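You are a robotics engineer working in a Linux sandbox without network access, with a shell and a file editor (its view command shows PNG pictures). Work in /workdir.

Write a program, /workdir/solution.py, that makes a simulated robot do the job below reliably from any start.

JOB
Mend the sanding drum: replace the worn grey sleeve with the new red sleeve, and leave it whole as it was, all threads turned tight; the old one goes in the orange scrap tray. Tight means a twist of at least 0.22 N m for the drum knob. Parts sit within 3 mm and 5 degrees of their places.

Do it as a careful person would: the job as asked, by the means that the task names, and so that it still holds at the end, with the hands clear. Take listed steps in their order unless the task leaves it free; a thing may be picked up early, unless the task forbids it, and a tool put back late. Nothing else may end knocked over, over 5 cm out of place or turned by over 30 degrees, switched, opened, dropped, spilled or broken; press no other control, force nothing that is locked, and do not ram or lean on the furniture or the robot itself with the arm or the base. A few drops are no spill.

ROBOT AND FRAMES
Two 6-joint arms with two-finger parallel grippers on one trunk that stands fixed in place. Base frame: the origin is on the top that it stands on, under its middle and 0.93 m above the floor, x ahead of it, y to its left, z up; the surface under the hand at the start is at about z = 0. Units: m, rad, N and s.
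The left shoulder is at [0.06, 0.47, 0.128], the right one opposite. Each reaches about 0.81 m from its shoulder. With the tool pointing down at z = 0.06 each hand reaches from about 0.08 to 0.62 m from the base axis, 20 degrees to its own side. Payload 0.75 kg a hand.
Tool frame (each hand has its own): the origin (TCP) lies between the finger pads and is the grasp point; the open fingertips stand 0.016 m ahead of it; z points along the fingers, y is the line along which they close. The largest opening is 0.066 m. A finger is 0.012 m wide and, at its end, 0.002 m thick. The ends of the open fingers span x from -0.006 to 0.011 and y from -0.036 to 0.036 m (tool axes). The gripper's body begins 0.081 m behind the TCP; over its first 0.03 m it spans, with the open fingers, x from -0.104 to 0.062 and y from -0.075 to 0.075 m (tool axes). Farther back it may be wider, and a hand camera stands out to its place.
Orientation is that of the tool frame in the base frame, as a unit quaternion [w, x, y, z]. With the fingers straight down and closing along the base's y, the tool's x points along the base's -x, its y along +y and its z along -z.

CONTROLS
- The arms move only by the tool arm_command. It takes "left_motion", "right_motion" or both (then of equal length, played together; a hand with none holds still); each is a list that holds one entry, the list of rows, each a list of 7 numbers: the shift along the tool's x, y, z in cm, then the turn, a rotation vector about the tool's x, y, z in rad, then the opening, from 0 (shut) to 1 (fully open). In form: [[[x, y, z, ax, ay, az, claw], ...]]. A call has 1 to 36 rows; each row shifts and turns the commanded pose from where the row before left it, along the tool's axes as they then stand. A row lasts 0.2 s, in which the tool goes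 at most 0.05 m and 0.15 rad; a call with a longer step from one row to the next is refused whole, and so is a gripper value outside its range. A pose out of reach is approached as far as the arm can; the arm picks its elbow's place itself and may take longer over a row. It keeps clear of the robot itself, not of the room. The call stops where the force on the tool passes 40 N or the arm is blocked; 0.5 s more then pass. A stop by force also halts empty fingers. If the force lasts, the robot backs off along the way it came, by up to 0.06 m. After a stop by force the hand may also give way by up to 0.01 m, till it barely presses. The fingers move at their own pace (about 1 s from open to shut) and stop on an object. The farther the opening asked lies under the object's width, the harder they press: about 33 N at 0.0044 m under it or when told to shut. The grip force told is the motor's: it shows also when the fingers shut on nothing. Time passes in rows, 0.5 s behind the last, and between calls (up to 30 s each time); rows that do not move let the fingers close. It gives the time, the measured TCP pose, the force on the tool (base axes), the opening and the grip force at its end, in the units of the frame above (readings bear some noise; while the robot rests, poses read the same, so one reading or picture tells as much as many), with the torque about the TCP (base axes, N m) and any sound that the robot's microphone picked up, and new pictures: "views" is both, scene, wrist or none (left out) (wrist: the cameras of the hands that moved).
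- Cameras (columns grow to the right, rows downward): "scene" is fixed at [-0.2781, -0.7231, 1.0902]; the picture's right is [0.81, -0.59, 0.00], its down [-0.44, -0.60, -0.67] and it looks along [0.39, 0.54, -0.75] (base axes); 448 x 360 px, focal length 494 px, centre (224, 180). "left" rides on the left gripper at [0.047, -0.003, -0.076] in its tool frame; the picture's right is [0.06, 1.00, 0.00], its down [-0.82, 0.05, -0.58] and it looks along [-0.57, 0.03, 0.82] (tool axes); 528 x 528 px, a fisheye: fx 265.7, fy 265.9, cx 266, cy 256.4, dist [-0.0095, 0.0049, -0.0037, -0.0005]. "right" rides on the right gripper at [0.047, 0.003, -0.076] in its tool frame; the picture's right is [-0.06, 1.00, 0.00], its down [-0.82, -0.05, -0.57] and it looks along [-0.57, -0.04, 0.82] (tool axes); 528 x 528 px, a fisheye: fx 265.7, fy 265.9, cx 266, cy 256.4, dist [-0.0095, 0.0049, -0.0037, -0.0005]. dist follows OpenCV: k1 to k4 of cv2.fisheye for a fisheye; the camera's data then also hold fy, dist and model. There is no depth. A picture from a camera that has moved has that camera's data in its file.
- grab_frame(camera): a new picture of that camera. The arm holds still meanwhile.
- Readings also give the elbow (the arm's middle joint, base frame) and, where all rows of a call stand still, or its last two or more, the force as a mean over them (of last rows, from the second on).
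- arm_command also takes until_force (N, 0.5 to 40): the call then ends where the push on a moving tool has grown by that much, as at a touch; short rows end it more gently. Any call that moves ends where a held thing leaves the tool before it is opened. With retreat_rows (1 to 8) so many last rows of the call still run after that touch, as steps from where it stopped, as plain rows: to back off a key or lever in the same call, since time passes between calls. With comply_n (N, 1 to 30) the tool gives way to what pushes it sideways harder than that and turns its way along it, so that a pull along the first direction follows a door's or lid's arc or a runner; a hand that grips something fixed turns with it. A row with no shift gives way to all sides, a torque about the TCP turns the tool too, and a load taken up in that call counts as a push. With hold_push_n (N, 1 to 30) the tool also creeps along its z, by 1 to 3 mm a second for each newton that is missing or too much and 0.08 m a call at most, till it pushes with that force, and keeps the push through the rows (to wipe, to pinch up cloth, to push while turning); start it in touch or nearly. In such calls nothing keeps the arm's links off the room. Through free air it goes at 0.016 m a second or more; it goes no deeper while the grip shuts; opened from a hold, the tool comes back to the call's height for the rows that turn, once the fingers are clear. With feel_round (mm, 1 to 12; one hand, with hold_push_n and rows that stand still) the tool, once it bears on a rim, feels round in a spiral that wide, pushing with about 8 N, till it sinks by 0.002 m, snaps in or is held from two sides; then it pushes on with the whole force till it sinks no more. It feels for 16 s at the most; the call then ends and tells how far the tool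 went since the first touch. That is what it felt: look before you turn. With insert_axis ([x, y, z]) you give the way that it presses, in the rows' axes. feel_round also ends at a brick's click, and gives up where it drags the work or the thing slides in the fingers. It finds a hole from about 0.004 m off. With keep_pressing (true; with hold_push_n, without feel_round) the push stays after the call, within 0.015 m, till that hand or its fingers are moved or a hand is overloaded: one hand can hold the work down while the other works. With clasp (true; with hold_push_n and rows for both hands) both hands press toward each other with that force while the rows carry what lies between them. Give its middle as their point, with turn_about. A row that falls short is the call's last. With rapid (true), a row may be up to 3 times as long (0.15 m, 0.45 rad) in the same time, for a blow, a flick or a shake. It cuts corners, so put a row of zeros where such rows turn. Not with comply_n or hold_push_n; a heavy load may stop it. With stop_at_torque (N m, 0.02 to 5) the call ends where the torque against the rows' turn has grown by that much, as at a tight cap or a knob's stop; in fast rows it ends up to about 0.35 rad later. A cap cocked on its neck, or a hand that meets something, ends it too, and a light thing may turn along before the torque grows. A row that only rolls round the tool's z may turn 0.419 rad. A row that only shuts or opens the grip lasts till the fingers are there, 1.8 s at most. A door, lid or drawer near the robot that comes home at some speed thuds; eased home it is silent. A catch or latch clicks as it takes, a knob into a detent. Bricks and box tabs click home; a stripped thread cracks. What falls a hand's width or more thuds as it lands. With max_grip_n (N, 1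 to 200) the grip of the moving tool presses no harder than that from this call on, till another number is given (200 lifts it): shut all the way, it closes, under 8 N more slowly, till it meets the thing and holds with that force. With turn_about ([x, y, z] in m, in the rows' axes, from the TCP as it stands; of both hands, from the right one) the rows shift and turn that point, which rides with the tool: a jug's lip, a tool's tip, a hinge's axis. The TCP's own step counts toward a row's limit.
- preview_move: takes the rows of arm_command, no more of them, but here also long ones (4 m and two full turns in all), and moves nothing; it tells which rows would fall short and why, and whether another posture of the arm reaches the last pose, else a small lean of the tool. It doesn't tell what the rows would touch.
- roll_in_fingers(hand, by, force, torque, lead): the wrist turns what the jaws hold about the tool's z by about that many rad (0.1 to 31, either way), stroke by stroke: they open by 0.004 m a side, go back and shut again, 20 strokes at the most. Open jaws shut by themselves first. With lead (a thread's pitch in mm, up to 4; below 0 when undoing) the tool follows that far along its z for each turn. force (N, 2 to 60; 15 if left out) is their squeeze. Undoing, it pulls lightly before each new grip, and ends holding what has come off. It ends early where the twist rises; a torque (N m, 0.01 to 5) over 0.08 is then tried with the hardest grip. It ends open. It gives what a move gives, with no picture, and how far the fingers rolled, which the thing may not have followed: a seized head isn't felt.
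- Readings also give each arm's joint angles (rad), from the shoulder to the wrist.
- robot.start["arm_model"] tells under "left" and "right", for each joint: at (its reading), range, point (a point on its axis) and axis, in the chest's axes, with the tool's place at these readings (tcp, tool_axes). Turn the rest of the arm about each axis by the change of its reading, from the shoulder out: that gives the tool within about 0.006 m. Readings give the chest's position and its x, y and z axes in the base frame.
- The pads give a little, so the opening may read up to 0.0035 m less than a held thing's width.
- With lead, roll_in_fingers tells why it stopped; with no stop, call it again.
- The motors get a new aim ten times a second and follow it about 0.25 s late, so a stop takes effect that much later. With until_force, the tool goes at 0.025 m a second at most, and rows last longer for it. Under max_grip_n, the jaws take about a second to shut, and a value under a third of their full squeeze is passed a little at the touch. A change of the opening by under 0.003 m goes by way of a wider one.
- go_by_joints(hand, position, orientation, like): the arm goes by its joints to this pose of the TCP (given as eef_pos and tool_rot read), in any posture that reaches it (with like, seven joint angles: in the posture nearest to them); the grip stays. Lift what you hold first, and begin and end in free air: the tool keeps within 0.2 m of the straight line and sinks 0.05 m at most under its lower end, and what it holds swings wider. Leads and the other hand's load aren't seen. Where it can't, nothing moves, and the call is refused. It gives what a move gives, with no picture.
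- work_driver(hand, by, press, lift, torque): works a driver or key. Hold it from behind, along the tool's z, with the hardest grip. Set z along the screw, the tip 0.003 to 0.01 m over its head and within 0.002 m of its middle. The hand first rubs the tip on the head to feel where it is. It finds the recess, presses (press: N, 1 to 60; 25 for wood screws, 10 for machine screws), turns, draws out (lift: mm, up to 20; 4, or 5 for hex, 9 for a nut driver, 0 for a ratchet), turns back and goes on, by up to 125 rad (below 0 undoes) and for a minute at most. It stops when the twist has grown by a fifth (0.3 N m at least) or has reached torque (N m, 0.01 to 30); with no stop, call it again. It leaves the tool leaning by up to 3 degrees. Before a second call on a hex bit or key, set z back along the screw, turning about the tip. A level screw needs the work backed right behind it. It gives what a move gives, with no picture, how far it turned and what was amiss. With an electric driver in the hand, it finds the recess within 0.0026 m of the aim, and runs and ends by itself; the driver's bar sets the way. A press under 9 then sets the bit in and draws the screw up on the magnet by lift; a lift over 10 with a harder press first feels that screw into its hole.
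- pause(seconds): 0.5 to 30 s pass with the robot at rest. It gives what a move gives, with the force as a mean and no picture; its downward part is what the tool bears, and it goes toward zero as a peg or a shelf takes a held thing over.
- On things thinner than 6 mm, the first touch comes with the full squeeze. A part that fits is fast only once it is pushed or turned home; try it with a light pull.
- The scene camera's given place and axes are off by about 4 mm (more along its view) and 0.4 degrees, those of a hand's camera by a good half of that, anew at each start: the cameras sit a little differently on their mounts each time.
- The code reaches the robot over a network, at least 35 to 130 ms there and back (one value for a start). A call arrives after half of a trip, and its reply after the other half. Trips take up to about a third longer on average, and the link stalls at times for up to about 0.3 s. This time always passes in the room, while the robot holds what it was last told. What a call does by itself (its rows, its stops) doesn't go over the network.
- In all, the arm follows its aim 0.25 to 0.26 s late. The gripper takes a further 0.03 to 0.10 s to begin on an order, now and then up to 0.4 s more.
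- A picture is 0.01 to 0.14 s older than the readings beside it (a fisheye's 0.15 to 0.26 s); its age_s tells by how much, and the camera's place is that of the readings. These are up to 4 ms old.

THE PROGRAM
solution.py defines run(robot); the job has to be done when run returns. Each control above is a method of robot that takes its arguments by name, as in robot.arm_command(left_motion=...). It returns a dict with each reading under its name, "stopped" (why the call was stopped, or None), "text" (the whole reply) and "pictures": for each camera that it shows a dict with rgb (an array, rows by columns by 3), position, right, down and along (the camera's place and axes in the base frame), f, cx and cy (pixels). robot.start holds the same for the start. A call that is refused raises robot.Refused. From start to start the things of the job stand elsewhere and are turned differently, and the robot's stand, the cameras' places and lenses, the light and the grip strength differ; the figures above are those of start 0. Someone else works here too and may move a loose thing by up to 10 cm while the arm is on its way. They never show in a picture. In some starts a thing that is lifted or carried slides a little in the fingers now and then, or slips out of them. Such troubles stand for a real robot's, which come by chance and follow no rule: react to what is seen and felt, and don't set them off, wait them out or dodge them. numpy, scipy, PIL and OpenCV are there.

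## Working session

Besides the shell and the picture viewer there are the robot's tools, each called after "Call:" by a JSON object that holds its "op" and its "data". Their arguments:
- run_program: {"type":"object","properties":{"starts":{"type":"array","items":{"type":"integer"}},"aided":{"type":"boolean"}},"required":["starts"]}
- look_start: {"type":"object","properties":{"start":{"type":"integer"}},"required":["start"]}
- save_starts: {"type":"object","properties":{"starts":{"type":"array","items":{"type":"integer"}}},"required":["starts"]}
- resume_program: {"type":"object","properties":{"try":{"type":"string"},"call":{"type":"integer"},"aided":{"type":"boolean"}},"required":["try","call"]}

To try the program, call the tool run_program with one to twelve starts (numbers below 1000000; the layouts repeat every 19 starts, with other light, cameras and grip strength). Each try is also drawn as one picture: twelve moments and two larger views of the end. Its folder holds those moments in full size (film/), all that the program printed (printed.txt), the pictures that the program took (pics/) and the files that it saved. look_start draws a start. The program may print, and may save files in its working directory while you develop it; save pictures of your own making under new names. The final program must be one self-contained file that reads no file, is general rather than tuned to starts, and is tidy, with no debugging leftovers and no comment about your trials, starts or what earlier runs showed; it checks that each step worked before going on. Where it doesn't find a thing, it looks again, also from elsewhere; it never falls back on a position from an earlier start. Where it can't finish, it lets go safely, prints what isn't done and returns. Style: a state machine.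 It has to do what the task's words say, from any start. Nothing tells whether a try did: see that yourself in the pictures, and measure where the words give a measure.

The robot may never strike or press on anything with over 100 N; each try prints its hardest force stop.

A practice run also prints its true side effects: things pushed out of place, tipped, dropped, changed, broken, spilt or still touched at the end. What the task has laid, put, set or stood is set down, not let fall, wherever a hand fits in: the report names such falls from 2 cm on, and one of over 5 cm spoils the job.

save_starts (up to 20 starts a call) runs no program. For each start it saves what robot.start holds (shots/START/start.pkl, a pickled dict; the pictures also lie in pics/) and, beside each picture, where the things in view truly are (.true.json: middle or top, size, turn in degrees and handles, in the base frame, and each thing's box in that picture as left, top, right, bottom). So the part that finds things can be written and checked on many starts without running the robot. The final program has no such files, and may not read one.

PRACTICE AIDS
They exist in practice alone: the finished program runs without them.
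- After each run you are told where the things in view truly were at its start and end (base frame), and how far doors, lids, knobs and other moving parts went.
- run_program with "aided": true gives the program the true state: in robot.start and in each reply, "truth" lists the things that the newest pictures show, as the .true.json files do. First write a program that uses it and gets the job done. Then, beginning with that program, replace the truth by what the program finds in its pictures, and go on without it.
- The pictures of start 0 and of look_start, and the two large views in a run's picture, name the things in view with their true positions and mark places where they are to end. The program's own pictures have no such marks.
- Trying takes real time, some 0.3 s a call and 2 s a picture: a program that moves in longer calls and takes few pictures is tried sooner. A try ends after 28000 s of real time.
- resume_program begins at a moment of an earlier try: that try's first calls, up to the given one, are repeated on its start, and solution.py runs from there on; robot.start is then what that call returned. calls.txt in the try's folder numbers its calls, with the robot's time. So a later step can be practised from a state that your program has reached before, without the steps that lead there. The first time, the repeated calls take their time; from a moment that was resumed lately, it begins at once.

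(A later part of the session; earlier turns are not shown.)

Call:
{"op": "run_program", "data": {"starts": [0,1,2,3,4,5,7,8,9,13,16,18], "aided": true}}

```text
start 0: the program ran to its end; ended at 350 s after 159 calls; force stops 0; side effects: none; picture: runs/021_start0/film.png
truly, at the start (base frame, m): sanding drum stand middle [0.276, -0.001, 0.079], turned -52.0 degrees; new red sleeve middle [0.129, 0.009, 0.03], turned 23.0 degrees; yellow sleeve middle [0.276, -0.001, 0.104], turned -52.0 degrees; flange washer middle [0.276, -0.001, 0.129], turned -52.0 degrees; drum knob middle [0.276, -0.001, 0.146], turned -52.0 degrees; worn grey sleeve middle [0.276, -0.001, 0.066], turned -52.0 degrees; scrap top [0.208, -0.199, 0.015], turned -86.0 degrees; orange scrap tray middle [0.208, -0.199, 0.025], turned -86.0 degrees; sanding drum kit board middle [0.243, 0.024, 0.006], turned -86.0 degrees; sanding drum leaflet middle [0.605, -0.107, 0.133], turned -92.0 degrees
truly, at the end (base frame, m): sanding drum stand middle [0.276, 0.0, 0.079], turned -51.0 degrees; new red sleeve middle [0.129, 0.009, 0.03], turned 23.0 degrees; yellow sleeve middle [0.276, -0.001, 0.104], turned -51.0 degrees; flange washer middle [0.276, -0.001, 0.129], turned -51.0 degrees; drum knob middle [0.272, 0.193, 0.023], turned 163.0 degrees; worn grey sleeve middle [0.276, -0.001, 0.066], turned -51.0 degrees; scrap top [0.207, -0.199, 0.015], turned -86.0 degrees; long cardboard box middle [0.29, -0.73, 0.1], turned -178.0 degrees; orange scrap tray middle [0.207, -0.199, 0.025], turned -86.0 degrees; spare bar lamp middle [0.078, 0.717, 0.011], turned -172.0 degrees
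Trouble in deliver: the left arm stopped: the held thing left the tool
Not all things are in sight.
Not done: put the red on the drum; put the knob on the drum; tighten the knob; put the grey in the tray

start 1: the program ran to its end; ended at 364 s after 157 calls; force stops 0; side effects: none; picture: runs/021_start1/film.png
truly, at the start (base frame, m): sanding drum stand middle [0.221, -0.091, 0.079], turned -101.0 degrees; new red sleeve middle [0.211, 0.148, 0.03], turned -43.0 degrees; yellow sleeve middle [0.221, -0.091, 0.104], turned -101.0 degrees; flange washer middle [0.221, -0.091, 0.129], turned -101.0 degrees; drum knob middle [0.221, -0.091, 0.146], turned -101.0 degrees; worn grey sleeve middle [0.221, -0.091, 0.066], turned -101.0 degrees; scrap top [0.211, -0.271, 0.015], turned -97.0 degrees; long cardboard box middle [0.34, -0.68, 0.1], turned -178.0 degrees; orange scrap tray middle [0.211, -0.271, 0.025], turned -97.0 degrees
truly, at the end (base frame, m): sanding drum stand middle [0.221, -0.092, 0.079], turned -101.0 degrees; new red sleeve middle [0.21, 0.148, 0.03], turned -43.0 degrees; yellow sleeve middle [0.221, -0.092, 0.104], turned -101.0 degrees; flange washer middle [0.221, -0.092, 0.129], turned -101.0 degrees; drum knob middle [0.292, -0.165, 0.023], turned 51.0 degrees; worn grey sleeve middle [0.221, -0.092, 0.066], turned -101.0 degrees; scrap top [0.211, -0.271, 0.015], turned -97.0 degrees; long cardboard box middle [0.34, -0.68, 0.1], turned -178.0 degrees; orange scrap tray middle [0.211, -0.271, 0.025], turned -97.0 degrees; sanding drum kit board middle [0.289, -0.06, 0.006], turned -97.0 degrees
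Trouble in deliver: the right arm stopped: the held thing left the tool
Not all things are in sight.
Not done: put the red on the drum; put the knob on the drum; tighten the knob; put the grey in the tray

start 2: the program ran to its end; ended at 410 s after 190 calls; force stops 0; side effects: none; picture: runs/021_start2/film.png
truly, at the start (base frame, m): sanding drum stand middle [0.374, -0.027, 0.079], turned -107.0 degrees; new red sleeve middle [0.278, 0.154, 0.03], turned -12.0 degrees; yellow sleeve middle [0.374, -0.027, 0.104], turned -107.0 degrees; flange washer middle [0.374, -0.027, 0.129], turned -107.0 degrees; drum knob middle [0.374, -0.027, 0.146], turned -107.0 degrees; worn grey sleeve middle [0.374, -0.027, 0.066], turned -107.0 degrees; scrap top [0.257, -0.238, 0.015], turned -97.0 degrees; orange scrap tray middle [0.257, -0.238, 0.025], turned -97.0 degrees; sanding drum kit board middle [0.333, -0.026, 0.006], turned -97.0 degrees; sanding drum leaflet middle [0.676, 0.099, 0.133], turned -91.0 degrees
truly, at the end (base frame, m): sanding drum stand middle [0.374, -0.027, 0.079], turned -106.0 degrees; new red sleeve middle [0.278, 0.154, 0.03], turned -12.0 degrees; yellow sleeve middle [0.374, -0.027, 0.104], turned -106.0 degrees; flange washer middle [0.374, -0.027, 0.129], turned -106.0 degrees; drum knob middle [0.36, -0.108, 0.023], turned -69.0 degrees; worn grey sleeve middle [0.374, -0.027, 0.066], turned -106.0 degrees; scrap top [0.257, -0.239, 0.015], turned -97.0 degrees; long cardboard box middle [0.39, -0.68, 0.1], turned -178.0 degrees; orange scrap tray middle [0.257, -0.239, 0.025], turned -97.0 degrees
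Trouble in deliver: the right arm stopped: the held thing left the tool
Not all things are in sight.
Not done: put the red on the drum; put the knob on the drum; tighten the knob; put the grey in the tray

start 3: the program ran to its end; ended at 812 s after 440 calls; force stops 0; side effects: sd worn was dropped, not set down; picture: runs/021_start3/film.png
truly, at the start (base frame, m): sanding drum stand middle [0.266, -0.056, 0.079], turned -89.0 degrees; new red sleeve middle [0.264, 0.087, 0.03], turned -26.0 degrees; yellow sleeve middle [0.266, -0.056, 0.104], turned -89.0 degrees; flange washer middle [0.266, -0.056, 0.129], turned -89.0 degrees; drum knob middle [0.266, -0.056, 0.146], turned -89.0 degrees; worn grey sleeve middle [0.266, -0.056, 0.066], turned -89.0 degrees; scrap top [0.264, -0.213, 0.015], turned -82.0 degrees; orange scrap tray middle [0.264, -0.213, 0.025], turned -82.0 degrees; sanding drum kit board middle [0.283, 0.012, 0.006], turned -82.0 degrees; sanding drum leaflet middle [0.64, -0.02, 0.133], turned -96.0 degrees
truly, at the end (base frame, m): sanding drum stand middle [0.273, -0.042, 0.079], turned -19.0 degrees; new red sleeve middle [0.273, -0.042, 0.066], turned -31.0 degrees; yellow sleeve middle [0.263, -0.032, 0.13], turned -15.0 degrees; flange washer middle [0.366, -0.079, 0.017], turned 35.0 degrees; drum knob middle [0.388, -0.198, 0.023], turned -59.0 degrees; worn grey sleeve middle [0.26, -0.189, 0.034], turned 15.0 degrees; scrap top [0.264, -0.213, 0.015], turned -82.0 degrees; long cardboard box middle [0.34, -0.68, 0.1], turned -178.0 degrees; orange scrap tray middle [0.264, -0.213, 0.025], turned -82.0 degrees; spare bar lamp middle [0.128, 0.767, 0.011], turned -172.0 degrees; end chest top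 drawer middle [0.114, -0.58, -0.145], slid to 0.0 (shut 0.0, open 0.42)
truly, parts that move: end chest top drawer slides from 0 (shut) to 420 (open) mm: 0 at the start, 0 to 0 on the way, 0 at the end
Trouble in deliver: the right arm stopped: the held thing left the tool
Trouble in deliver: the right arm stopped: the held thing left the tool
Trouble in deliver: the right arm stopped: the held thing left the tool
Trouble in deliver: the right arm stopped: the held thing left the tool
Trouble in deliver: the left arm stopped: the held thing left the tool
Trouble in fit: the red does not go onto the stand
Trouble in deliver: the right arm stopped: the held thing left the tool
Not all things are in sight.
Not done: put the yellow on the drum; put the washer on the drum; put the knob on the drum; tighten the knob; put the grey in the tray

start 4: the program ran to its end; ended at 365 s after 160 calls; force stops 0; side effects: none; picture: runs/021_start4/film.png
truly, at the start (base frame, m): sanding drum stand middle [0.353, 0.065, 0.079], turned -94.0 degrees; new red sleeve middle [0.347, 0.196, 0.03], turned -123.0 degrees; yellow sleeve middle [0.353, 0.065, 0.104], turned -94.0 degrees; flange washer middle [0.353, 0.065, 0.129], turned -94.0 degrees; drum knob middle [0.353, 0.065, 0.146], turned -94.0 degrees; worn grey sleeve middle [0.353, 0.065, 0.066], turned -94.0 degrees; scrap top [0.289, -0.147, 0.015], turned -83.0 degrees; orange scrap tray middle [0.289, -0.147, 0.025], turned -83.0 degrees; sanding drum kit board middle [0.314, 0.077, 0.006], turned -83.0 degrees; sanding drum leaflet middle [0.654, 0.038, 0.133], turned -92.0 degrees
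truly, at the end (base frame, m): sanding drum stand middle [0.353, 0.065, 0.079], turned -94.0 degrees; new red sleeve middle [0.347, 0.196, 0.03], turned -123.0 degrees; yellow sleeve middle [0.354, 0.065, 0.104], turned -94.0 degrees; flange washer middle [0.354, 0.065, 0.129], turned -94.0 degrees; drum knob middle [0.07, 0.05, 0.018], turned 44.0 degrees; worn grey sleeve middle [0.354, 0.065, 0.066], turned -94.0 degrees; scrap top [0.289, -0.147, 0.015], turned -83.0 degrees; long cardboard box middle [0.34, -0.68, 0.1], turned -178.0 degrees; orange scrap tray middle [0.289, -0.147, 0.025], turned -83.0 degrees; spare bar lamp middle [0.128, 0.767, 0.011], turned -172.0 degrees; sanding drum kit board middle [0.314, 0.078, 0.006], turned -83.0 degrees
Trouble in deliver: the left arm stopped: the held thing left the tool
Not all things are in sight.
Not done: put the red on the drum; put the knob on the drum; tighten the knob; put the grey in the tray

start 5: the program ran to its end; ended at 352 s after 152 calls; force stops 0; side effects: none; picture: runs/021_start5/film.png
truly, at the start (base frame, m): sanding drum stand middle [0.38, -0.182, 0.079], turned -129.0 degrees; new red sleeve middle [0.399, 0.028, 0.03], turned -110.0 degrees; yellow sleeve middle [0.38, -0.182, 0.104], turned -129.0 degrees; flange washer middle [0.38, -0.182, 0.129], turned -129.0 degrees; drum knob middle [0.38, -0.182, 0.146], turned -129.0 degrees; worn grey sleeve middle [0.38, -0.182, 0.066], turned -129.0 degrees; scrap top [0.342, -0.36, 0.015], turned -83.0 degrees; orange scrap tray middle [0.342, -0.36, 0.025], turned -83.0 degrees; spare bar lamp middle [0.177, 0.667, 0.011], turned -172.0 degrees; sanding drum kit board middle [0.367, -0.136, 0.006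], turned -83.0 degrees; long cardboard box middle [0.39, -0.78, 0.1], turned -178.0 degrees
truly, at the end (base frame, m): sanding drum stand middle [0.38, -0.182, 0.079], turned -129.0 degrees; new red sleeve middle [0.399, 0.028, 0.03], turned -110.0 degrees; yellow sleeve middle [0.38, -0.182, 0.104], turned -129.0 degrees; flange washer middle [0.38, -0.182, 0.129], turned -129.0 degrees; drum knob middle [0.456, -0.278, 0.023], turned 4.0 degrees; worn grey sleeve middle [0.38, -0.182, 0.066], turned -129.0 degrees; scrap top [0.342, -0.36, 0.015], turned -83.0 degrees; orange scrap tray middle [0.342, -0.36, 0.025], turned -83.0 degrees; spare bar lamp middle [0.177, 0.667, 0.011], turned -172.0 degrees; long cardboard box middle [0.39, -0.78, 0.1], turned -178.0 degrees; sanding drum kit board middle [0.367, -0.136, 0.006], turned -83.0 degrees
Trouble in deliver: the right arm stopped: the held thing left the tool
Not all things are in sight.
Not done: put the red on the drum; put the knob on the drum; tighten the knob; put the grey in the tray

start 7: the program ran to its end; ended at 447 s after 208 calls; force stops 0; side effects: none; picture: runs/021_start7/film.png
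truly, at the start (base frame, m): sanding drum stand middle [0.273, 0.013, 0.079], turned -82.0 degrees; new red sleeve middle [0.212, 0.158, 0.03], turned -149.0 degrees; yellow sleeve middle [0.273, 0.013, 0.104], turned -82.0 degrees; flange washer middle [0.273, 0.013, 0.129], turned -82.0 degrees; drum knob middle [0.273, 0.013, 0.146], turned -82.0 degrees; worn grey sleeve middle [0.273, 0.013, 0.066], turned -82.0 degrees; scrap top [0.264, -0.173, 0.015], turned -88.0 degrees; orange scrap tray middle [0.264, -0.173, 0.025], turned -88.0 degrees; sanding drum kit board middle [0.305, 0.049, 0.006], turned -88.0 degrees; sanding drum leaflet middle [0.614, -0.033, 0.133], turned -82.0 degrees
truly, at the end (base frame, m): sanding drum stand middle [0.273, 0.013, 0.079], turned -83.0 degrees; new red sleeve middle [0.212, 0.158, 0.03], turned -149.0 degrees; yellow sleeve middle [0.333, 0.105, 0.037], turned -31.0 degrees; flange washer middle [0.294, 0.197, 0.017], turned 168.0 degrees; drum knob middle [0.261, 0.118, 0.023], turned 162.0 degrees; worn grey sleeve middle [0.273, 0.013, 0.066], turned -83.0 degrees; scrap top [0.264, -0.173, 0.015], turned -88.0 degrees; long cardboard box middle [0.34, -0.68, 0.1], turned -178.0 degrees; orange scrap tray middle [0.264, -0.173, 0.025], turned -88.0 degrees; spare bar lamp middle [0.128, 0.767, 0.011], turned -172.0 degrees
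Trouble in deliver: the left arm stopped: the held thing left the tool
Trouble in deliver: the left arm stopped: the held thing left the tool
Trouble in fetch: the fingers have missed the washer
Trouble in deliver: the left arm stopped: the held thing left the tool
Not all things are in sight.
Not done: put the red on the drum; put the yellow on the drum; put the washer on the drum; put the knob on the drum; tighten the knob; put the grey in the tray

start 8: the program ran to its end; ended at 488 s after 222 calls; force stops 0; side effects: none; picture: runs/021_start8/film.png
truly, at the start (base frame, m): sanding drum stand middle [0.275, -0.12, 0.079], turned -110.0 degrees; new red sleeve middle [0.18, 0.129, 0.03], turned -148.0 degrees; yellow sleeve middle [0.275, -0.12, 0.104], turned -110.0 degrees; flange washer middle [0.275, -0.12, 0.129], turned -110.0 degrees; drum knob middle [0.275, -0.12, 0.146], turned -110.0 degrees; worn grey sleeve middle [0.275, -0.12, 0.066], turned -110.0 degrees; scrap top [0.207, -0.277, 0.015], turned -92.0 degrees; orange scrap tray middle [0.207, -0.277, 0.025], turned -92.0 degrees; sanding drum kit board middle [0.264, -0.058, 0.006], turned -92.0 degrees; long cardboard box middle [0.34, -0.73, 0.1], turned -178.0 degrees
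truly, at the end (base frame, m): sanding drum stand middle [0.275, -0.12, 0.079], turned -109.0 degrees; new red sleeve middle [0.18, 0.129, 0.03], turned -148.0 degrees; yellow sleeve middle [0.276, -0.106, 0.131], turned -112.0 degrees; flange washer middle [0.322, -0.271, 0.017], turned -110.0 degrees; drum knob middle [0.345, -0.224, 0.023], turned -88.0 degrees; worn grey sleeve middle [0.275, -0.12, 0.066], turned -109.0 degrees; scrap top [0.207, -0.277, 0.015], turned -92.0 degrees; orange scrap tray middle [0.207, -0.277, 0.025], turned -92.0 degrees; long cardboard box middle [0.34, -0.73, 0.1], turned -178.0 degrees
Trouble in deliver: the right arm stopped: the held thing left the tool
Trouble in deliver: the right arm stopped: the held thing left the tool
Trouble in deliver: the right arm stopped: the held thing left the tool
Trouble in fetch: the stand is not where it was
Trouble in fetch: the stand is not where it was
Not all things are in sight.
Not done: put the red on the drum; put the yellow on the drum; put the washer on the drum; put the knob on the drum; tighten the knob; put the grey in the tray

start 9: the program ran to its end; ended at 377 s after 177 calls; force stops 0; side effects: none; picture: runs/021_start9/film.png
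truly, at the start (base frame, m): sanding drum stand middle [0.282, -0.033, 0.079], turned -87.0 degrees; new red sleeve middle [0.171, 0.103, 0.03], turned 110.0 degrees; yellow sleeve middle [0.282, -0.033, 0.104], turned -87.0 degrees; flange washer middle [0.282, -0.033, 0.129], turned -87.0 degrees; drum knob middle [0.282, -0.033, 0.146], turned -87.0 degrees; worn grey sleeve middle [0.282, -0.033, 0.066], turned -87.0 degrees; scrap top [0.254, -0.205, 0.015], turned -84.0 degrees; orange scrap tray middle [0.254, -0.205, 0.025], turned -84.0 degrees; sanding drum kit board middle [0.28, 0.019, 0.006], turned -84.0 degrees; sanding drum leaflet middle [0.631, 0.073, 0.133], turned -86.0 degrees
truly, at the end (base frame, m): sanding drum stand middle [0.279, -0.033, 0.079], turned -84.0 degrees; new red sleeve middle [0.171, 0.103, 0.03], turned 110.0 degrees; yellow sleeve middle [0.279, -0.032, 0.104], turned -83.0 degrees; flange washer middle [0.258, 0.01, 0.036], turned -83.0 degrees; drum knob middle [0.325, -0.104, 0.023], turned 8.0 degrees; worn grey sleeve middle [0.279, -0.032, 0.066], turned -83.0 degrees; scrap top [0.254, -0.205, 0.015], turned -84.0 degrees; long cardboard box middle [0.34, -0.68, 0.1], turned -178.0 degrees; orange scrap tray middle [0.254, -0.205, 0.025], turned -84.0 degrees; spare bar lamp middle [0.128, 0.767, 0.011], turned -172.0 degrees
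Trouble in deliver: the right arm stopped: the held thing left the tool
Trouble in deliver: the right arm stopped: the held thing left the tool
Not all things are in sight.
Not done: put the red on the drum; put the washer on the drum; put the knob on the drum; tighten the knob; put the grey in the tray

start 13: the program ran to its end; ended at 402 s after 177 calls; force stops 0; side effects: none; picture: runs/021_start13/film.png
truly, at the start (base frame, m): sanding drum stand middle [0.34, -0.064, 0.079], turned -90.0 degrees; new red sleeve middle [0.243, 0.068, 0.03], turned 22.0 degrees; yellow sleeve middle [0.34, -0.064, 0.104], turned -90.0 degrees; flange washer middle [0.34, -0.064, 0.129], turned -90.0 degrees; drum knob middle [0.34, -0.064, 0.146], turned -90.0 degrees; worn grey sleeve middle [0.34, -0.064, 0.066], turned -90.0 degrees; scrap top [0.179, -0.062, 0.015], turned 106.0 degrees; sanding drum kit board middle [0.283, -0.036, 0.006], turned -83.0 degrees; orange scrap tray middle [0.179, -0.062, 0.025], turned 106.0 degrees; sanding drum leaflet middle [0.626, -0.099, 0.133], turned -90.0 degrees
truly, at the end (base frame, m): sanding drum stand middle [0.34, -0.064, 0.079], turned -90.0 degrees; new red sleeve middle [0.243, 0.067, 0.03], turned 22.0 degrees; yellow sleeve middle [0.34, -0.063, 0.104], turned -89.0 degrees; flange washer middle [0.34, -0.063, 0.129], turned -89.0 degrees; drum knob middle [0.28, -0.215, 0.023], turned 38.0 degrees; worn grey sleeve middle [0.34, -0.063, 0.066], turned -89.0 degrees; scrap top [0.179, -0.062, 0.015], turned 106.0 degrees; long cardboard box middle [0.34, -0.73, 0.1], turned -178.0 degrees
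Trouble in deliver: the right arm stopped: the held thing left the tool
Not all things are in sight.
Not done: put the red on the drum; put the knob on the drum; tighten the knob; put the grey in the tray

start 16: the program ran to its end; ended at 384 s after 175 calls; force stops 0; side effects: none; picture: runs/021_start16/film.png
truly, at the start (base frame, m): sanding drum stand middle [0.371, 0.067, 0.079], turned -86.0 degrees; new red sleeve middle [0.221, 0.134, 0.03], turned -113.0 degrees; yellow sleeve middle [0.371, 0.067, 0.104], turned -86.0 degrees; flange washer middle [0.371, 0.067, 0.129], turned -86.0 degrees; drum knob middle [0.371, 0.067, 0.146], turned -86.0 degrees; worn grey sleeve middle [0.371, 0.067, 0.066], turned -86.0 degrees; scrap top [0.294, -0.164, 0.015], turned -89.0 degrees; orange scrap tray middle [0.294, -0.164, 0.025], turned -89.0 degrees; sanding drum kit board middle [0.341, 0.057, 0.006], turned -89.0 degrees; sanding drum leaflet middle [0.663, 0.013, 0.133], turned -91.0 degrees
truly, at the end (base frame, m): sanding drum stand middle [0.371, 0.068, 0.079], turned -86.0 degrees; new red sleeve middle [0.221, 0.134, 0.03], turned -113.0 degrees; yellow sleeve middle [0.371, 0.067, 0.104], turned -84.0 degrees; flange washer middle [0.411, 0.131, 0.02], turned 33.0 degrees; drum knob middle [0.345, 0.175, 0.023], turned 47.0 degrees; worn grey sleeve middle [0.371, 0.068, 0.066], turned -85.0 degrees; scrap top [0.294, -0.164, 0.015], turned -89.0 degrees; long cardboard box middle [0.34, -0.68, 0.1], turned -178.0 degrees; orange scrap tray middle [0.294, -0.164, 0.025], turned -89.0 degrees; spare bar lamp middle [0.128, 0.767, 0.011], turned -172.0 degrees
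Trouble in deliver: the left arm stopped: the held thing left the tool
Trouble in deliver: the left arm stopped: the held thing left the tool
Not all things are in sight.
Not done: put the red on the drum; put the washer on the drum; put the knob on the drum; tighten the knob; put the grey in the tray

start 18: the program ran to its end; ended at 538 s after 244 calls; force stops 0; side effects: none; picture: runs/021_start18/film.png
truly, at the start (base frame, m): sanding drum stand middle [0.174, -0.021, 0.079], turned -65.0 degrees; new red sleeve middle [0.216, 0.162, 0.03], turned -40.0 degrees; yellow sleeve middle [0.174, -0.021, 0.104], turned -65.0 degrees; flange washer middle [0.174, -0.021, 0.129], turned -65.0 degrees; drum knob middle [0.174, -0.021, 0.146], turned -65.0 degrees; worn grey sleeve middle [0.174, -0.021, 0.066], turned -65.0 degrees; scrap top [0.225, -0.27, 0.015], turned -84.0 degrees; orange scrap tray middle [0.225, -0.27, 0.025], turned -84.0 degrees; sanding drum kit board middle [0.25, -0.046, 0.006], turned -84.0 degrees; sanding drum leaflet middle [0.603, 0.036, 0.133], turned -90.0 degrees
truly, at the end (base frame, m): sanding drum stand middle [0.174, -0.021, 0.079], turned -65.0 degrees; new red sleeve middle [0.216, 0.163, 0.03], turned -40.0 degrees; yellow sleeve middle [0.175, -0.02, 0.104], turned -66.0 degrees; flange washer middle [0.142, 0.202, 0.017], turned -67.0 degrees; drum knob middle [0.162, 0.066, 0.027], turned 172.0 degrees; worn grey sleeve middle [0.175, -0.02, 0.066], turned -66.0 degrees; scrap top [0.225, -0.27, 0.015], turned -84.0 degrees; long cardboard box middle [0.29, -0.68, 0.1], turned -178.0 degrees; orange scrap tray middle [0.225, -0.27, 0.025], turned -84.0 degrees
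Trouble in deliver: the left arm stopped: the held thing left the tool
Trouble in fetch: the knob is not where it was
Trouble in deliver: the left arm stopped: the held thing left the tool
Trouble in fetch: the knob is not where it was
Not all things are in sight.
Not done: put the red on the drum; put the washer on the drum; put the knob on the drum; tighten the knob; put the grey in the tray
```

```bash
cd /workdir && cat mk.sh && wc -l src/*.py && cat src/0_head.py src/1_view.py
```

```text
#!/bin/bash
cd /workdir; cat src/[0-9]*.py > solution.py; [ "$1" = dev ] && cat dev/hook.py >> solution.py; python -c "import ast;ast.parse(open('solution.py').read())"; wc -l solution.py
   89 src/0_head.py
  222 src/1_view.py
  265 src/2_shape.py
  213 src/3_arm.py
   99 src/4_plan.py
  627 src/5_job.py
 1515 total
"""Mend the sanding drum: take it apart, scrap the worn sleeve, fit the new one and tighten the knob.

The hand cameras are located against the edge of the kit board, and every part is found by fitting
its outline. A state machine (class Job) works through the steps and checks each before the next.
Units are m, rad, N; a pose is a point p and a rotation matrix R.
"""
from collections import namedtuple
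from itertools import chain

import cv2
import numpy as np
from scipy.spatial.transform import Rotation

UP = np.array([0.0, 0.0, 1.0])
MAT_Z = 0.011                          # top of the kit board
BOARD_HALF = np.array([0.31, 0.155])


# ---------------------------------------------------------------- geometry

def rot(vector):
    return cv2.Rodrigues(np.asarray(vector, float))[0]


def rotvec(R):
    return Rotation.from_matrix(R).as_rotvec()


def orthonormal(M):
    u, _, v = np.linalg.svd(np.asarray(M, float))
    return u @ v


def unit(v):
    return v / (np.linalg.norm(v, axis=-1, keepdims=True) + 1e-12)


def wrap(angle, period=2 * np.pi):
    return (angle + period / 2) % period - period / 2


def at_height(p, z):
    return np.array([p[0], p[1], z])


def apart(a, b):
    """Distance over the ground."""
    return np.linalg.norm((np.asarray(a)[..., :2] - np.asarray(b)[..., :2]), axis=-1)


def down(yaw, lean=0.0):
    """Tool pointing down, its camera facing along yaw, the fingertips leaning that way by lean."""
    return rot(UP * yaw) @ np.diag([-1.0, 1.0, -1.0]) @ rot([0, -lean, 0])


def yaw_of(R):
    return np.arctan2(-R[0, 1], R[1, 1])


def tilt_of(R):
    return np.arccos(np.clip(R[2, 2], -1, 1))


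def grid(*axes):
    return np.stack(np.meshgrid(*axes, indexing='ij'), -1).reshape(-1, len(axes))


def span(half, step):
    n = int(round(half / step))
    return np.arange(-n, n + 1) * step


def robust_step(residual, error, sigma, scale):
    """One Gauss-Newton step on six pose parameters; error is their distance from the prior."""
    r = residual(np.zeros(6))
    J = np.stack([(residual(d) - r) / 1e-5 for d in np.eye(6) * 1e-5], 1)
    w = 1 / (1 + (r / scale) ** 2) ** 2 / max(scale / 3, 0.5) ** 2
    prior = np.diag(1 / np.square(sigma))
    return -np.linalg.solve(J.T @ (J * w[:, None]) + prior, J.T @ (w * r) + prior @ error), r


def peak(profiles, offsets, score):
    """Sub-sample place of the best-scoring peak in each row of profiles."""
    k = score[:, 1:-1].argmax(1) + 1
    i = np.arange(len(k))
    a, b, c = profiles[i, k - 1], profiles[i, k], profiles[i, k + 1]
    shift = np.clip((a - c) / np.minimum(a - 2 * b + c, -1e-6) / 2, -1, 1)
    return offsets[k] + shift * (offsets[1] - offsets[0]), score[i, k]


# ---------------------------------------------------------------- pictures

# Colours relative to the mat: log(R/G), log(B/G), log brightness, and the spread of each.
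COLOURS = {
    'blue': ((-0.12, 0.16, -0.1), (0.09, 0.06, 0.6)),
    'red': ((0.63, -0.11, -0.75), (0.14, 0.1, 0.7)),
    'yellow': ((0.24, -0.72, -0.25), (0.1, 0.19, 0.7)),
    'grey': ((0.19, -0.07, -0.5), (0.1, 0.07, 0.6)),
    'tan': ((0.25, -0.36, -0.2), (0.11, 0.11, 0.7)),
    'warm tan': ((0.37, -0.34, -0.15), (0.14, 0.14, 0.8)),
    'orange': ((0.66, -0.62, -0.1), (0.18, 0.24, 0.5)),
    'shaded orange': ((0.78, -0.72, -0.5), (0.18, 0.28, 0.7)),
    'black': ((0.08, 0.04, -1.0), (0.10, 0.08, 0.45)),
    'steel': ((0.09, 0.05, 0.05), (0.06, 0.05, 0.5)),
    'brass': ((0.28, -0.80, -0.4), (0.16, 0.35, 0.6)),
}

# Straight edges of a finger's outline (mm, tool frame, from its pad): ends and outward direction.
FINGER_EDGES = (((7.0, 0, 17.1), (-0.2, 0, 17.2), (0, -1, 0), 5),
                ((-3.1, 0.4, 13.4), (-17.4, 4.4, -25.3), (-1, -1, 0), 14),
                ((8.7, 4.3, 13.5), (13.3, 13.5, -8.8), (1, 0, 1), 12))
FINGER_OUTLINE = ((-27, 7, -50), (-19.1, 4.9, -30), (-1.7, 0, 17.2), (8, 0, 17.1), (8.2, 3.3, 16),
                  (14.6, 16, -15), (21, 32, -46), (21, 70, -60), (-30, 70, -90))


def finger_points(points, opening, side):
    return (np.array(points) / 1000 + [0, opening / 2, 0]) * [1, side, 1]


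class View:
    """A picture of a hand camera and the pose (t, R) from which it was taken."""

    def __init__(self, picture):
        self.lens = picture
        self.rgb = picture['rgb'].astype(np.float32)
        self.t = np.array(picture['position'], float)
        self.R = orthonormal(np.array([picture['right'], picture['down'], picture['along']]).T)
        self.log = np.log(cv2.GaussianBlur(self.rgb, (0, 0), 0.6) + 12)
        self.clear = np.zeros(self.rgb.shape[:2], np.float32)
        cv2.circle(self.clear, (int(picture['cx']), int(picture['cy'])), 275, 1, -1)
        self.clear[:3] = self.clear[425:] = self.clear[:, :3] = self.clear[:, -3:] = 0
        self.mat = np.median(self.rgb[20:200, 100:430].reshape(-1, 3), 0)
        self.cache = {}

    def project(self, X, t=None, R=None):
        C = (X - (self.t if t is None else t)) @ (self.R if R is None else R)
        lens = self.lens
        r = np.hypot(C[..., 0], C[..., 1]) + 1e-12
        angle = np.arctan2(r, C[..., 2])
        gain = angle * np.polyval([*lens['dist'][::-1], 1], angle * angle) / r
        return np.stack([lens['cx'] + lens['f'] * gain * C[..., 0],
                         lens['cy'] + lens['fy'] * gain * C[..., 1]], -1)

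    @staticmethod
    def sample(image, uv):
        flat = uv.reshape(-1, 2).astype(np.float32)
        padded = np.resize(flat, (len(flat) // 1024 + 1, 1024, 2))
        values = cv2.remap(image, padded, None, cv2.INTER_LINEAR)
        return values.reshape(-1, *image.shape[2:])[:len(flat)].reshape(uv.shape[:-1] + image.shape[2:])

    def shows(self, X):
        return self.sample(self.clear, self.project(X)) > 0.99

    def normals(self, P, tangents, outward=None):
        """Picture points of the edge points P, and the edge's normals there."""
        uv = self.project(P)
        along = self.project(P + tangents * 1e-4) - uv
        n = unit(along[..., ::-1] * [1, -1])
        if outward is not None:
            n *= np.sign(((self.project(P + outward * 1e-4) - uv) * n).sum(-1, keepdims=True))
        return uv, n

    def profiles(self, image, uv, n, offsets):
        return self.sample(image, uv[:, None] + offsets[None, :, None] * n[:, None])

    def hide_fingers(self, p, R, opening):
        for side in (1, -1):
            corners = finger_points(FINGER_OUTLINE, opening, side) @ R.T + p
            outline = np.concatenate([np.linspace(a, b, 8) for a, b in zip(corners, np.roll(corners, -1, 0))])
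            polygon = [self.project(outline).round().astype(np.int32)]
            cv2.fillPoly(self.clear, polygon, 0)
            cv2.polylines(self.clear, polygon, True, 0, 5)

    def colour(self, name):
        """How much each pixel looks like this colour, from 0 to 1."""
        if name.startswith('not '):
            return self.cache.setdefault(name, (self.colour(name[4:]) < 0.1).astype(np.float32))
        if 'tone' not in self.cache:
            r, g, b = cv2.split(np.log((cv2.GaussianBlur(self.rgb, (0, 0), 0.8) + 4) / (self.mat + 4)))
            self.cache['tone'] = r - g, b - g, (r + g + b) / 3
        if name not in self.cache:
            off = sum(((tone - mean) / spread) ** 2 for tone, mean, spread in zip(self.cache['tone'], *COLOURS[name]))
            glare = 0.6 * (self.rgb.min(2) > 235) * (name in ('steel', 'brass'))
            self.cache[name] = np.maximum(np.exp(-0.5 * off), glare).astype(np.float32)
        return self.cache[name]

    def edge_score(self, uv, n):
        """How clearly an edge with normal n passes through uv, from 0 to 1."""
        if 'edges' not in self.cache:
            gx, gy = (cv2.Sobel(self.log, cv2.CV_32F, *d) / 8 for d in ((1, 0), (0, 1)))
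            S = np.stack([(gx * gx).sum(2), (gx * gy).sum(2), (gy * gy).sum(2)], -1)
            strength = cv2.dilate(S[..., 0] + S[..., 2], np.ones((3, 3)))
            self.cache['edges'] = S / (strength + 0.02 ** 2)[..., None] * self.clear[..., None]
        S = self.sample(self.cache['edges'], uv)
        return S[..., 0] * n[..., 0] ** 2 + 2 * S[..., 1] * n[..., 0] * n[..., 1] + S[..., 2] * n[..., 1] ** 2

    def nearest_edges(self, uv, n, reach):
        """For each point, the offset along n to the most likely edge, and whether there is one."""
        offsets = span(reach + 1, 0.5)
        L = self.profiles(self.rgb, uv, n, span(reach + 2, 0.5))
        slope = np.linalg.norm(L[:, 4:] - L[:, :-4], axis=2) / np.sqrt(L.mean((1, 2)) + 10)[:, None]
        crest = (slope >= np.roll(slope, 1, 1)) & (slope >= np.roll(slope, -1, 1)) & (slope > 0.5)
        offset, score = peak(slope, offsets, crest * np.sqrt(slope) / (1 + (offsets / reach) ** 2))
        return offset, score > 0

    def fit_mount(self, p, R, opening):
        """The camera's pose in the tool frame, from the outline of the fingers."""
        t0, R0 = self.t, self.R = R.T @ (self.t - p), R.T @ self.R
        P, T, N = (np.concatenate(x) for x in zip(*[
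            (finger_points(np.linspace(a, b, count), opening, side),
             np.tile(unit(np.subtract(b, a)) * [1, side, 1], (count, 1)),
             np.tile(np.multiply(outward, [1, side, 1]), (count, 1)))
            for side in (1, -1) for a, b, outward, count in FINGER_EDGES]))
        for reach, scale in ((20, 5), (10, 2), (5, 1), (3, 0.5)):
            uv, n = self.normals(P, T, N)
            L = self.profiles(self.rgb, uv, n, span(reach + 2, 0.5)).mean(2)
            rise = (L[:, 5:-3] - L[:, 3:-5]) * (L[:, :-8] < 80)
            offset, score = peak(rise, span(reach, 0.5), rise)
            good = score > 8
            r = self.fit_camera(P[good], (uv + offset[:, None] * n)[good], n[good],
                                t0, R0, (0.002, 0.003), scale)
        return self.t, self.R, np.sum(np.abs(r) < 1) / len(P)

    def fit_camera(self, P, seen, n, t0, R0, sigma, scale):
        """Move the camera so that the points P fall on the edges seen; returns what is left, in pixels."""
        for _ in range(4):
            d, r = robust_step(
                lambda d: ((self.project(P, self.t + d[:3], rot(d[3:]) @ self.R) - seen) * n).sum(1),
                np.r_[self.t - t0, rotvec(self.R @ R0.T)], np.repeat(sigma, 3), scale)
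            self.t, self.R = self.t + d[:3], rot(d[3:]) @ self.R
        return r


class Board:
    """The kit board, whose cream border is the reference for the cameras."""

    def __init__(self, x, y, yaw):
        self.p, self.R, self.yaw = np.array([x, y, MAT_Z]), rot(UP * yaw), yaw
        self.edge, self.tangents, self.outward = self.outline(0.004, 0.005)

    def outline(self, inset, step):
        half = BOARD_HALF - inset
        rows = []
        for k in (0, 1):
            along, across = self.R[:, k], self.R[:, 1 - k]
            rows += [(self.p + along * u + side * across * half[1 - k], along, side * across)
                     for side in (1, -1) for u in span(half[k] - 0.008, step)]
        return [np.array(x) for x in zip(*rows)]

    def margin(self, X):
        """How far inside the board's edge these points lie."""
        return (BOARD_HALF - np.abs((X[..., :2] - self.p[:2]) @ self.R[:2, :2])).min(-1)

    def spots(self, step, inset):
        local = grid(span(BOARD_HALF[0] - inset, step), span(BOARD_HALF[1] - inset, step), [0.0])
        return local @ self.R.T + self.p

    def find_border(self, view, reach):
        """Where the green of the mat gives way to the border, near each expected edge point."""
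        uv, n = view.normals(self.edge, self.tangents, self.outward)
        rgb = view.profiles(view.rgb, uv, n, span(reach + 9, 0.5))
        light, red = rgb.sum(2) + 1, rgb[..., 0]
        warmth = (red - rgb[..., 1]) / light

        def at(A, k):
            return A[:, 18 + k:A.shape[1] - 18 + k]

        rise = (at(red, 1) - at(red, -1)) / (at(red, -6) + 10)
        inside = (at(warmth, -5) + at(warmth, -9) + at(warmth, -14)) / 3
        outside = (at(warmth, 8) + at(warmth, 12) + at(warmth, 17)) / 3
        likely = ((outside - inside > 0.018) & (inside < 0.012) & (inside > -0.11) & (outside < 0.12)
                  & (at(light, -14) > 120) & (at(light, 17) > 150) & (at(light, 3) > at(light, -8) * 1.05)
                  & (np.abs(at(light, -14) / at(light, -6) - 1) < 0.2)
                  & (rise >= np.roll(rise, 1, 1)) & (rise >= np.roll(rise, -1, 1)))
        offset, score = peak(rise, span(reach, 0.5), rise * likely)
        good = score > 0.04
        return self.edge[good], (uv + offset[:, None] * n)[good], n[good]

    def locate(self, view, doubt):
        """Correct the view's pose, whose turn is in doubt by so much; returns how many edge points agree."""
        t0, R0 = view.t, view.R
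        for reach, scale in ((40, 12), (20, 5), (10, 3), (5, 1.5), (3, 0.8)):
            if reach <= 1300 * doubt:
                r = view.fit_camera(*self.find_border(view, reach), t0, R0, (0.001 + doubt / 8, doubt), scale)
        inside = self.spots(0.01, 0.015)
        tones = view.sample(view.rgb, view.project(inside))[view.shows(inside)]
        if len(tones) > 30:
            greenness = np.log((tones[:, 1] + 4) ** 2 / (tones[:, 0] + 4) / (tones[:, 2] + 4))
            view.mat = np.median(tones[np.abs(greenness - np.percentile(greenness, 65)) < 0.06], 0)
        return int(np.sum(np.abs(r) < 1.2))

    @staticmethod
    def search(view):
        """Likely places of the board: rectangles that are greener inside than outside."""
        cell = 0.01
        xs, ys = np.arange(-0.3, 0.9, cell), np.arange(-0.7, 0.7, cell)
        ground = grid(xs, ys, [MAT_Z])
        smooth = np.log(cv2.GaussianBlur(view.rgb, (0, 0), 2) + 4)
        green = view.sample(smooth[..., 1] - smooth[..., 0], view.project(ground))
        green = np.where(view.shows(ground), green, np.nan).reshape(len(xs), len(ys))
        centres = grid(np.arange(0.12, 0.5, cell), span(0.28, cell))
        ranked = []
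        for yaw in np.radians(np.arange(-180, 0, 3)):
            edge, _, outward = Board(0, 0, yaw).outline(0, 0.04)
            inner, outer = (green[tuple(np.round(
                (centres[:, None] + (edge + outward * d)[:, :2] - [xs[0], ys[0]]) / cell).astype(int).T)]
                for d in (-0.018, 0.018))
            score = np.nansum(np.clip(inner - outer, -0.1, 0.14) - 0.04, 0)
            ranked.append((score.max(), *centres[score.argmax()], yaw))
        return [Board(*row[1:]) for row in sorted(ranked, reverse=True)[:3]]
```

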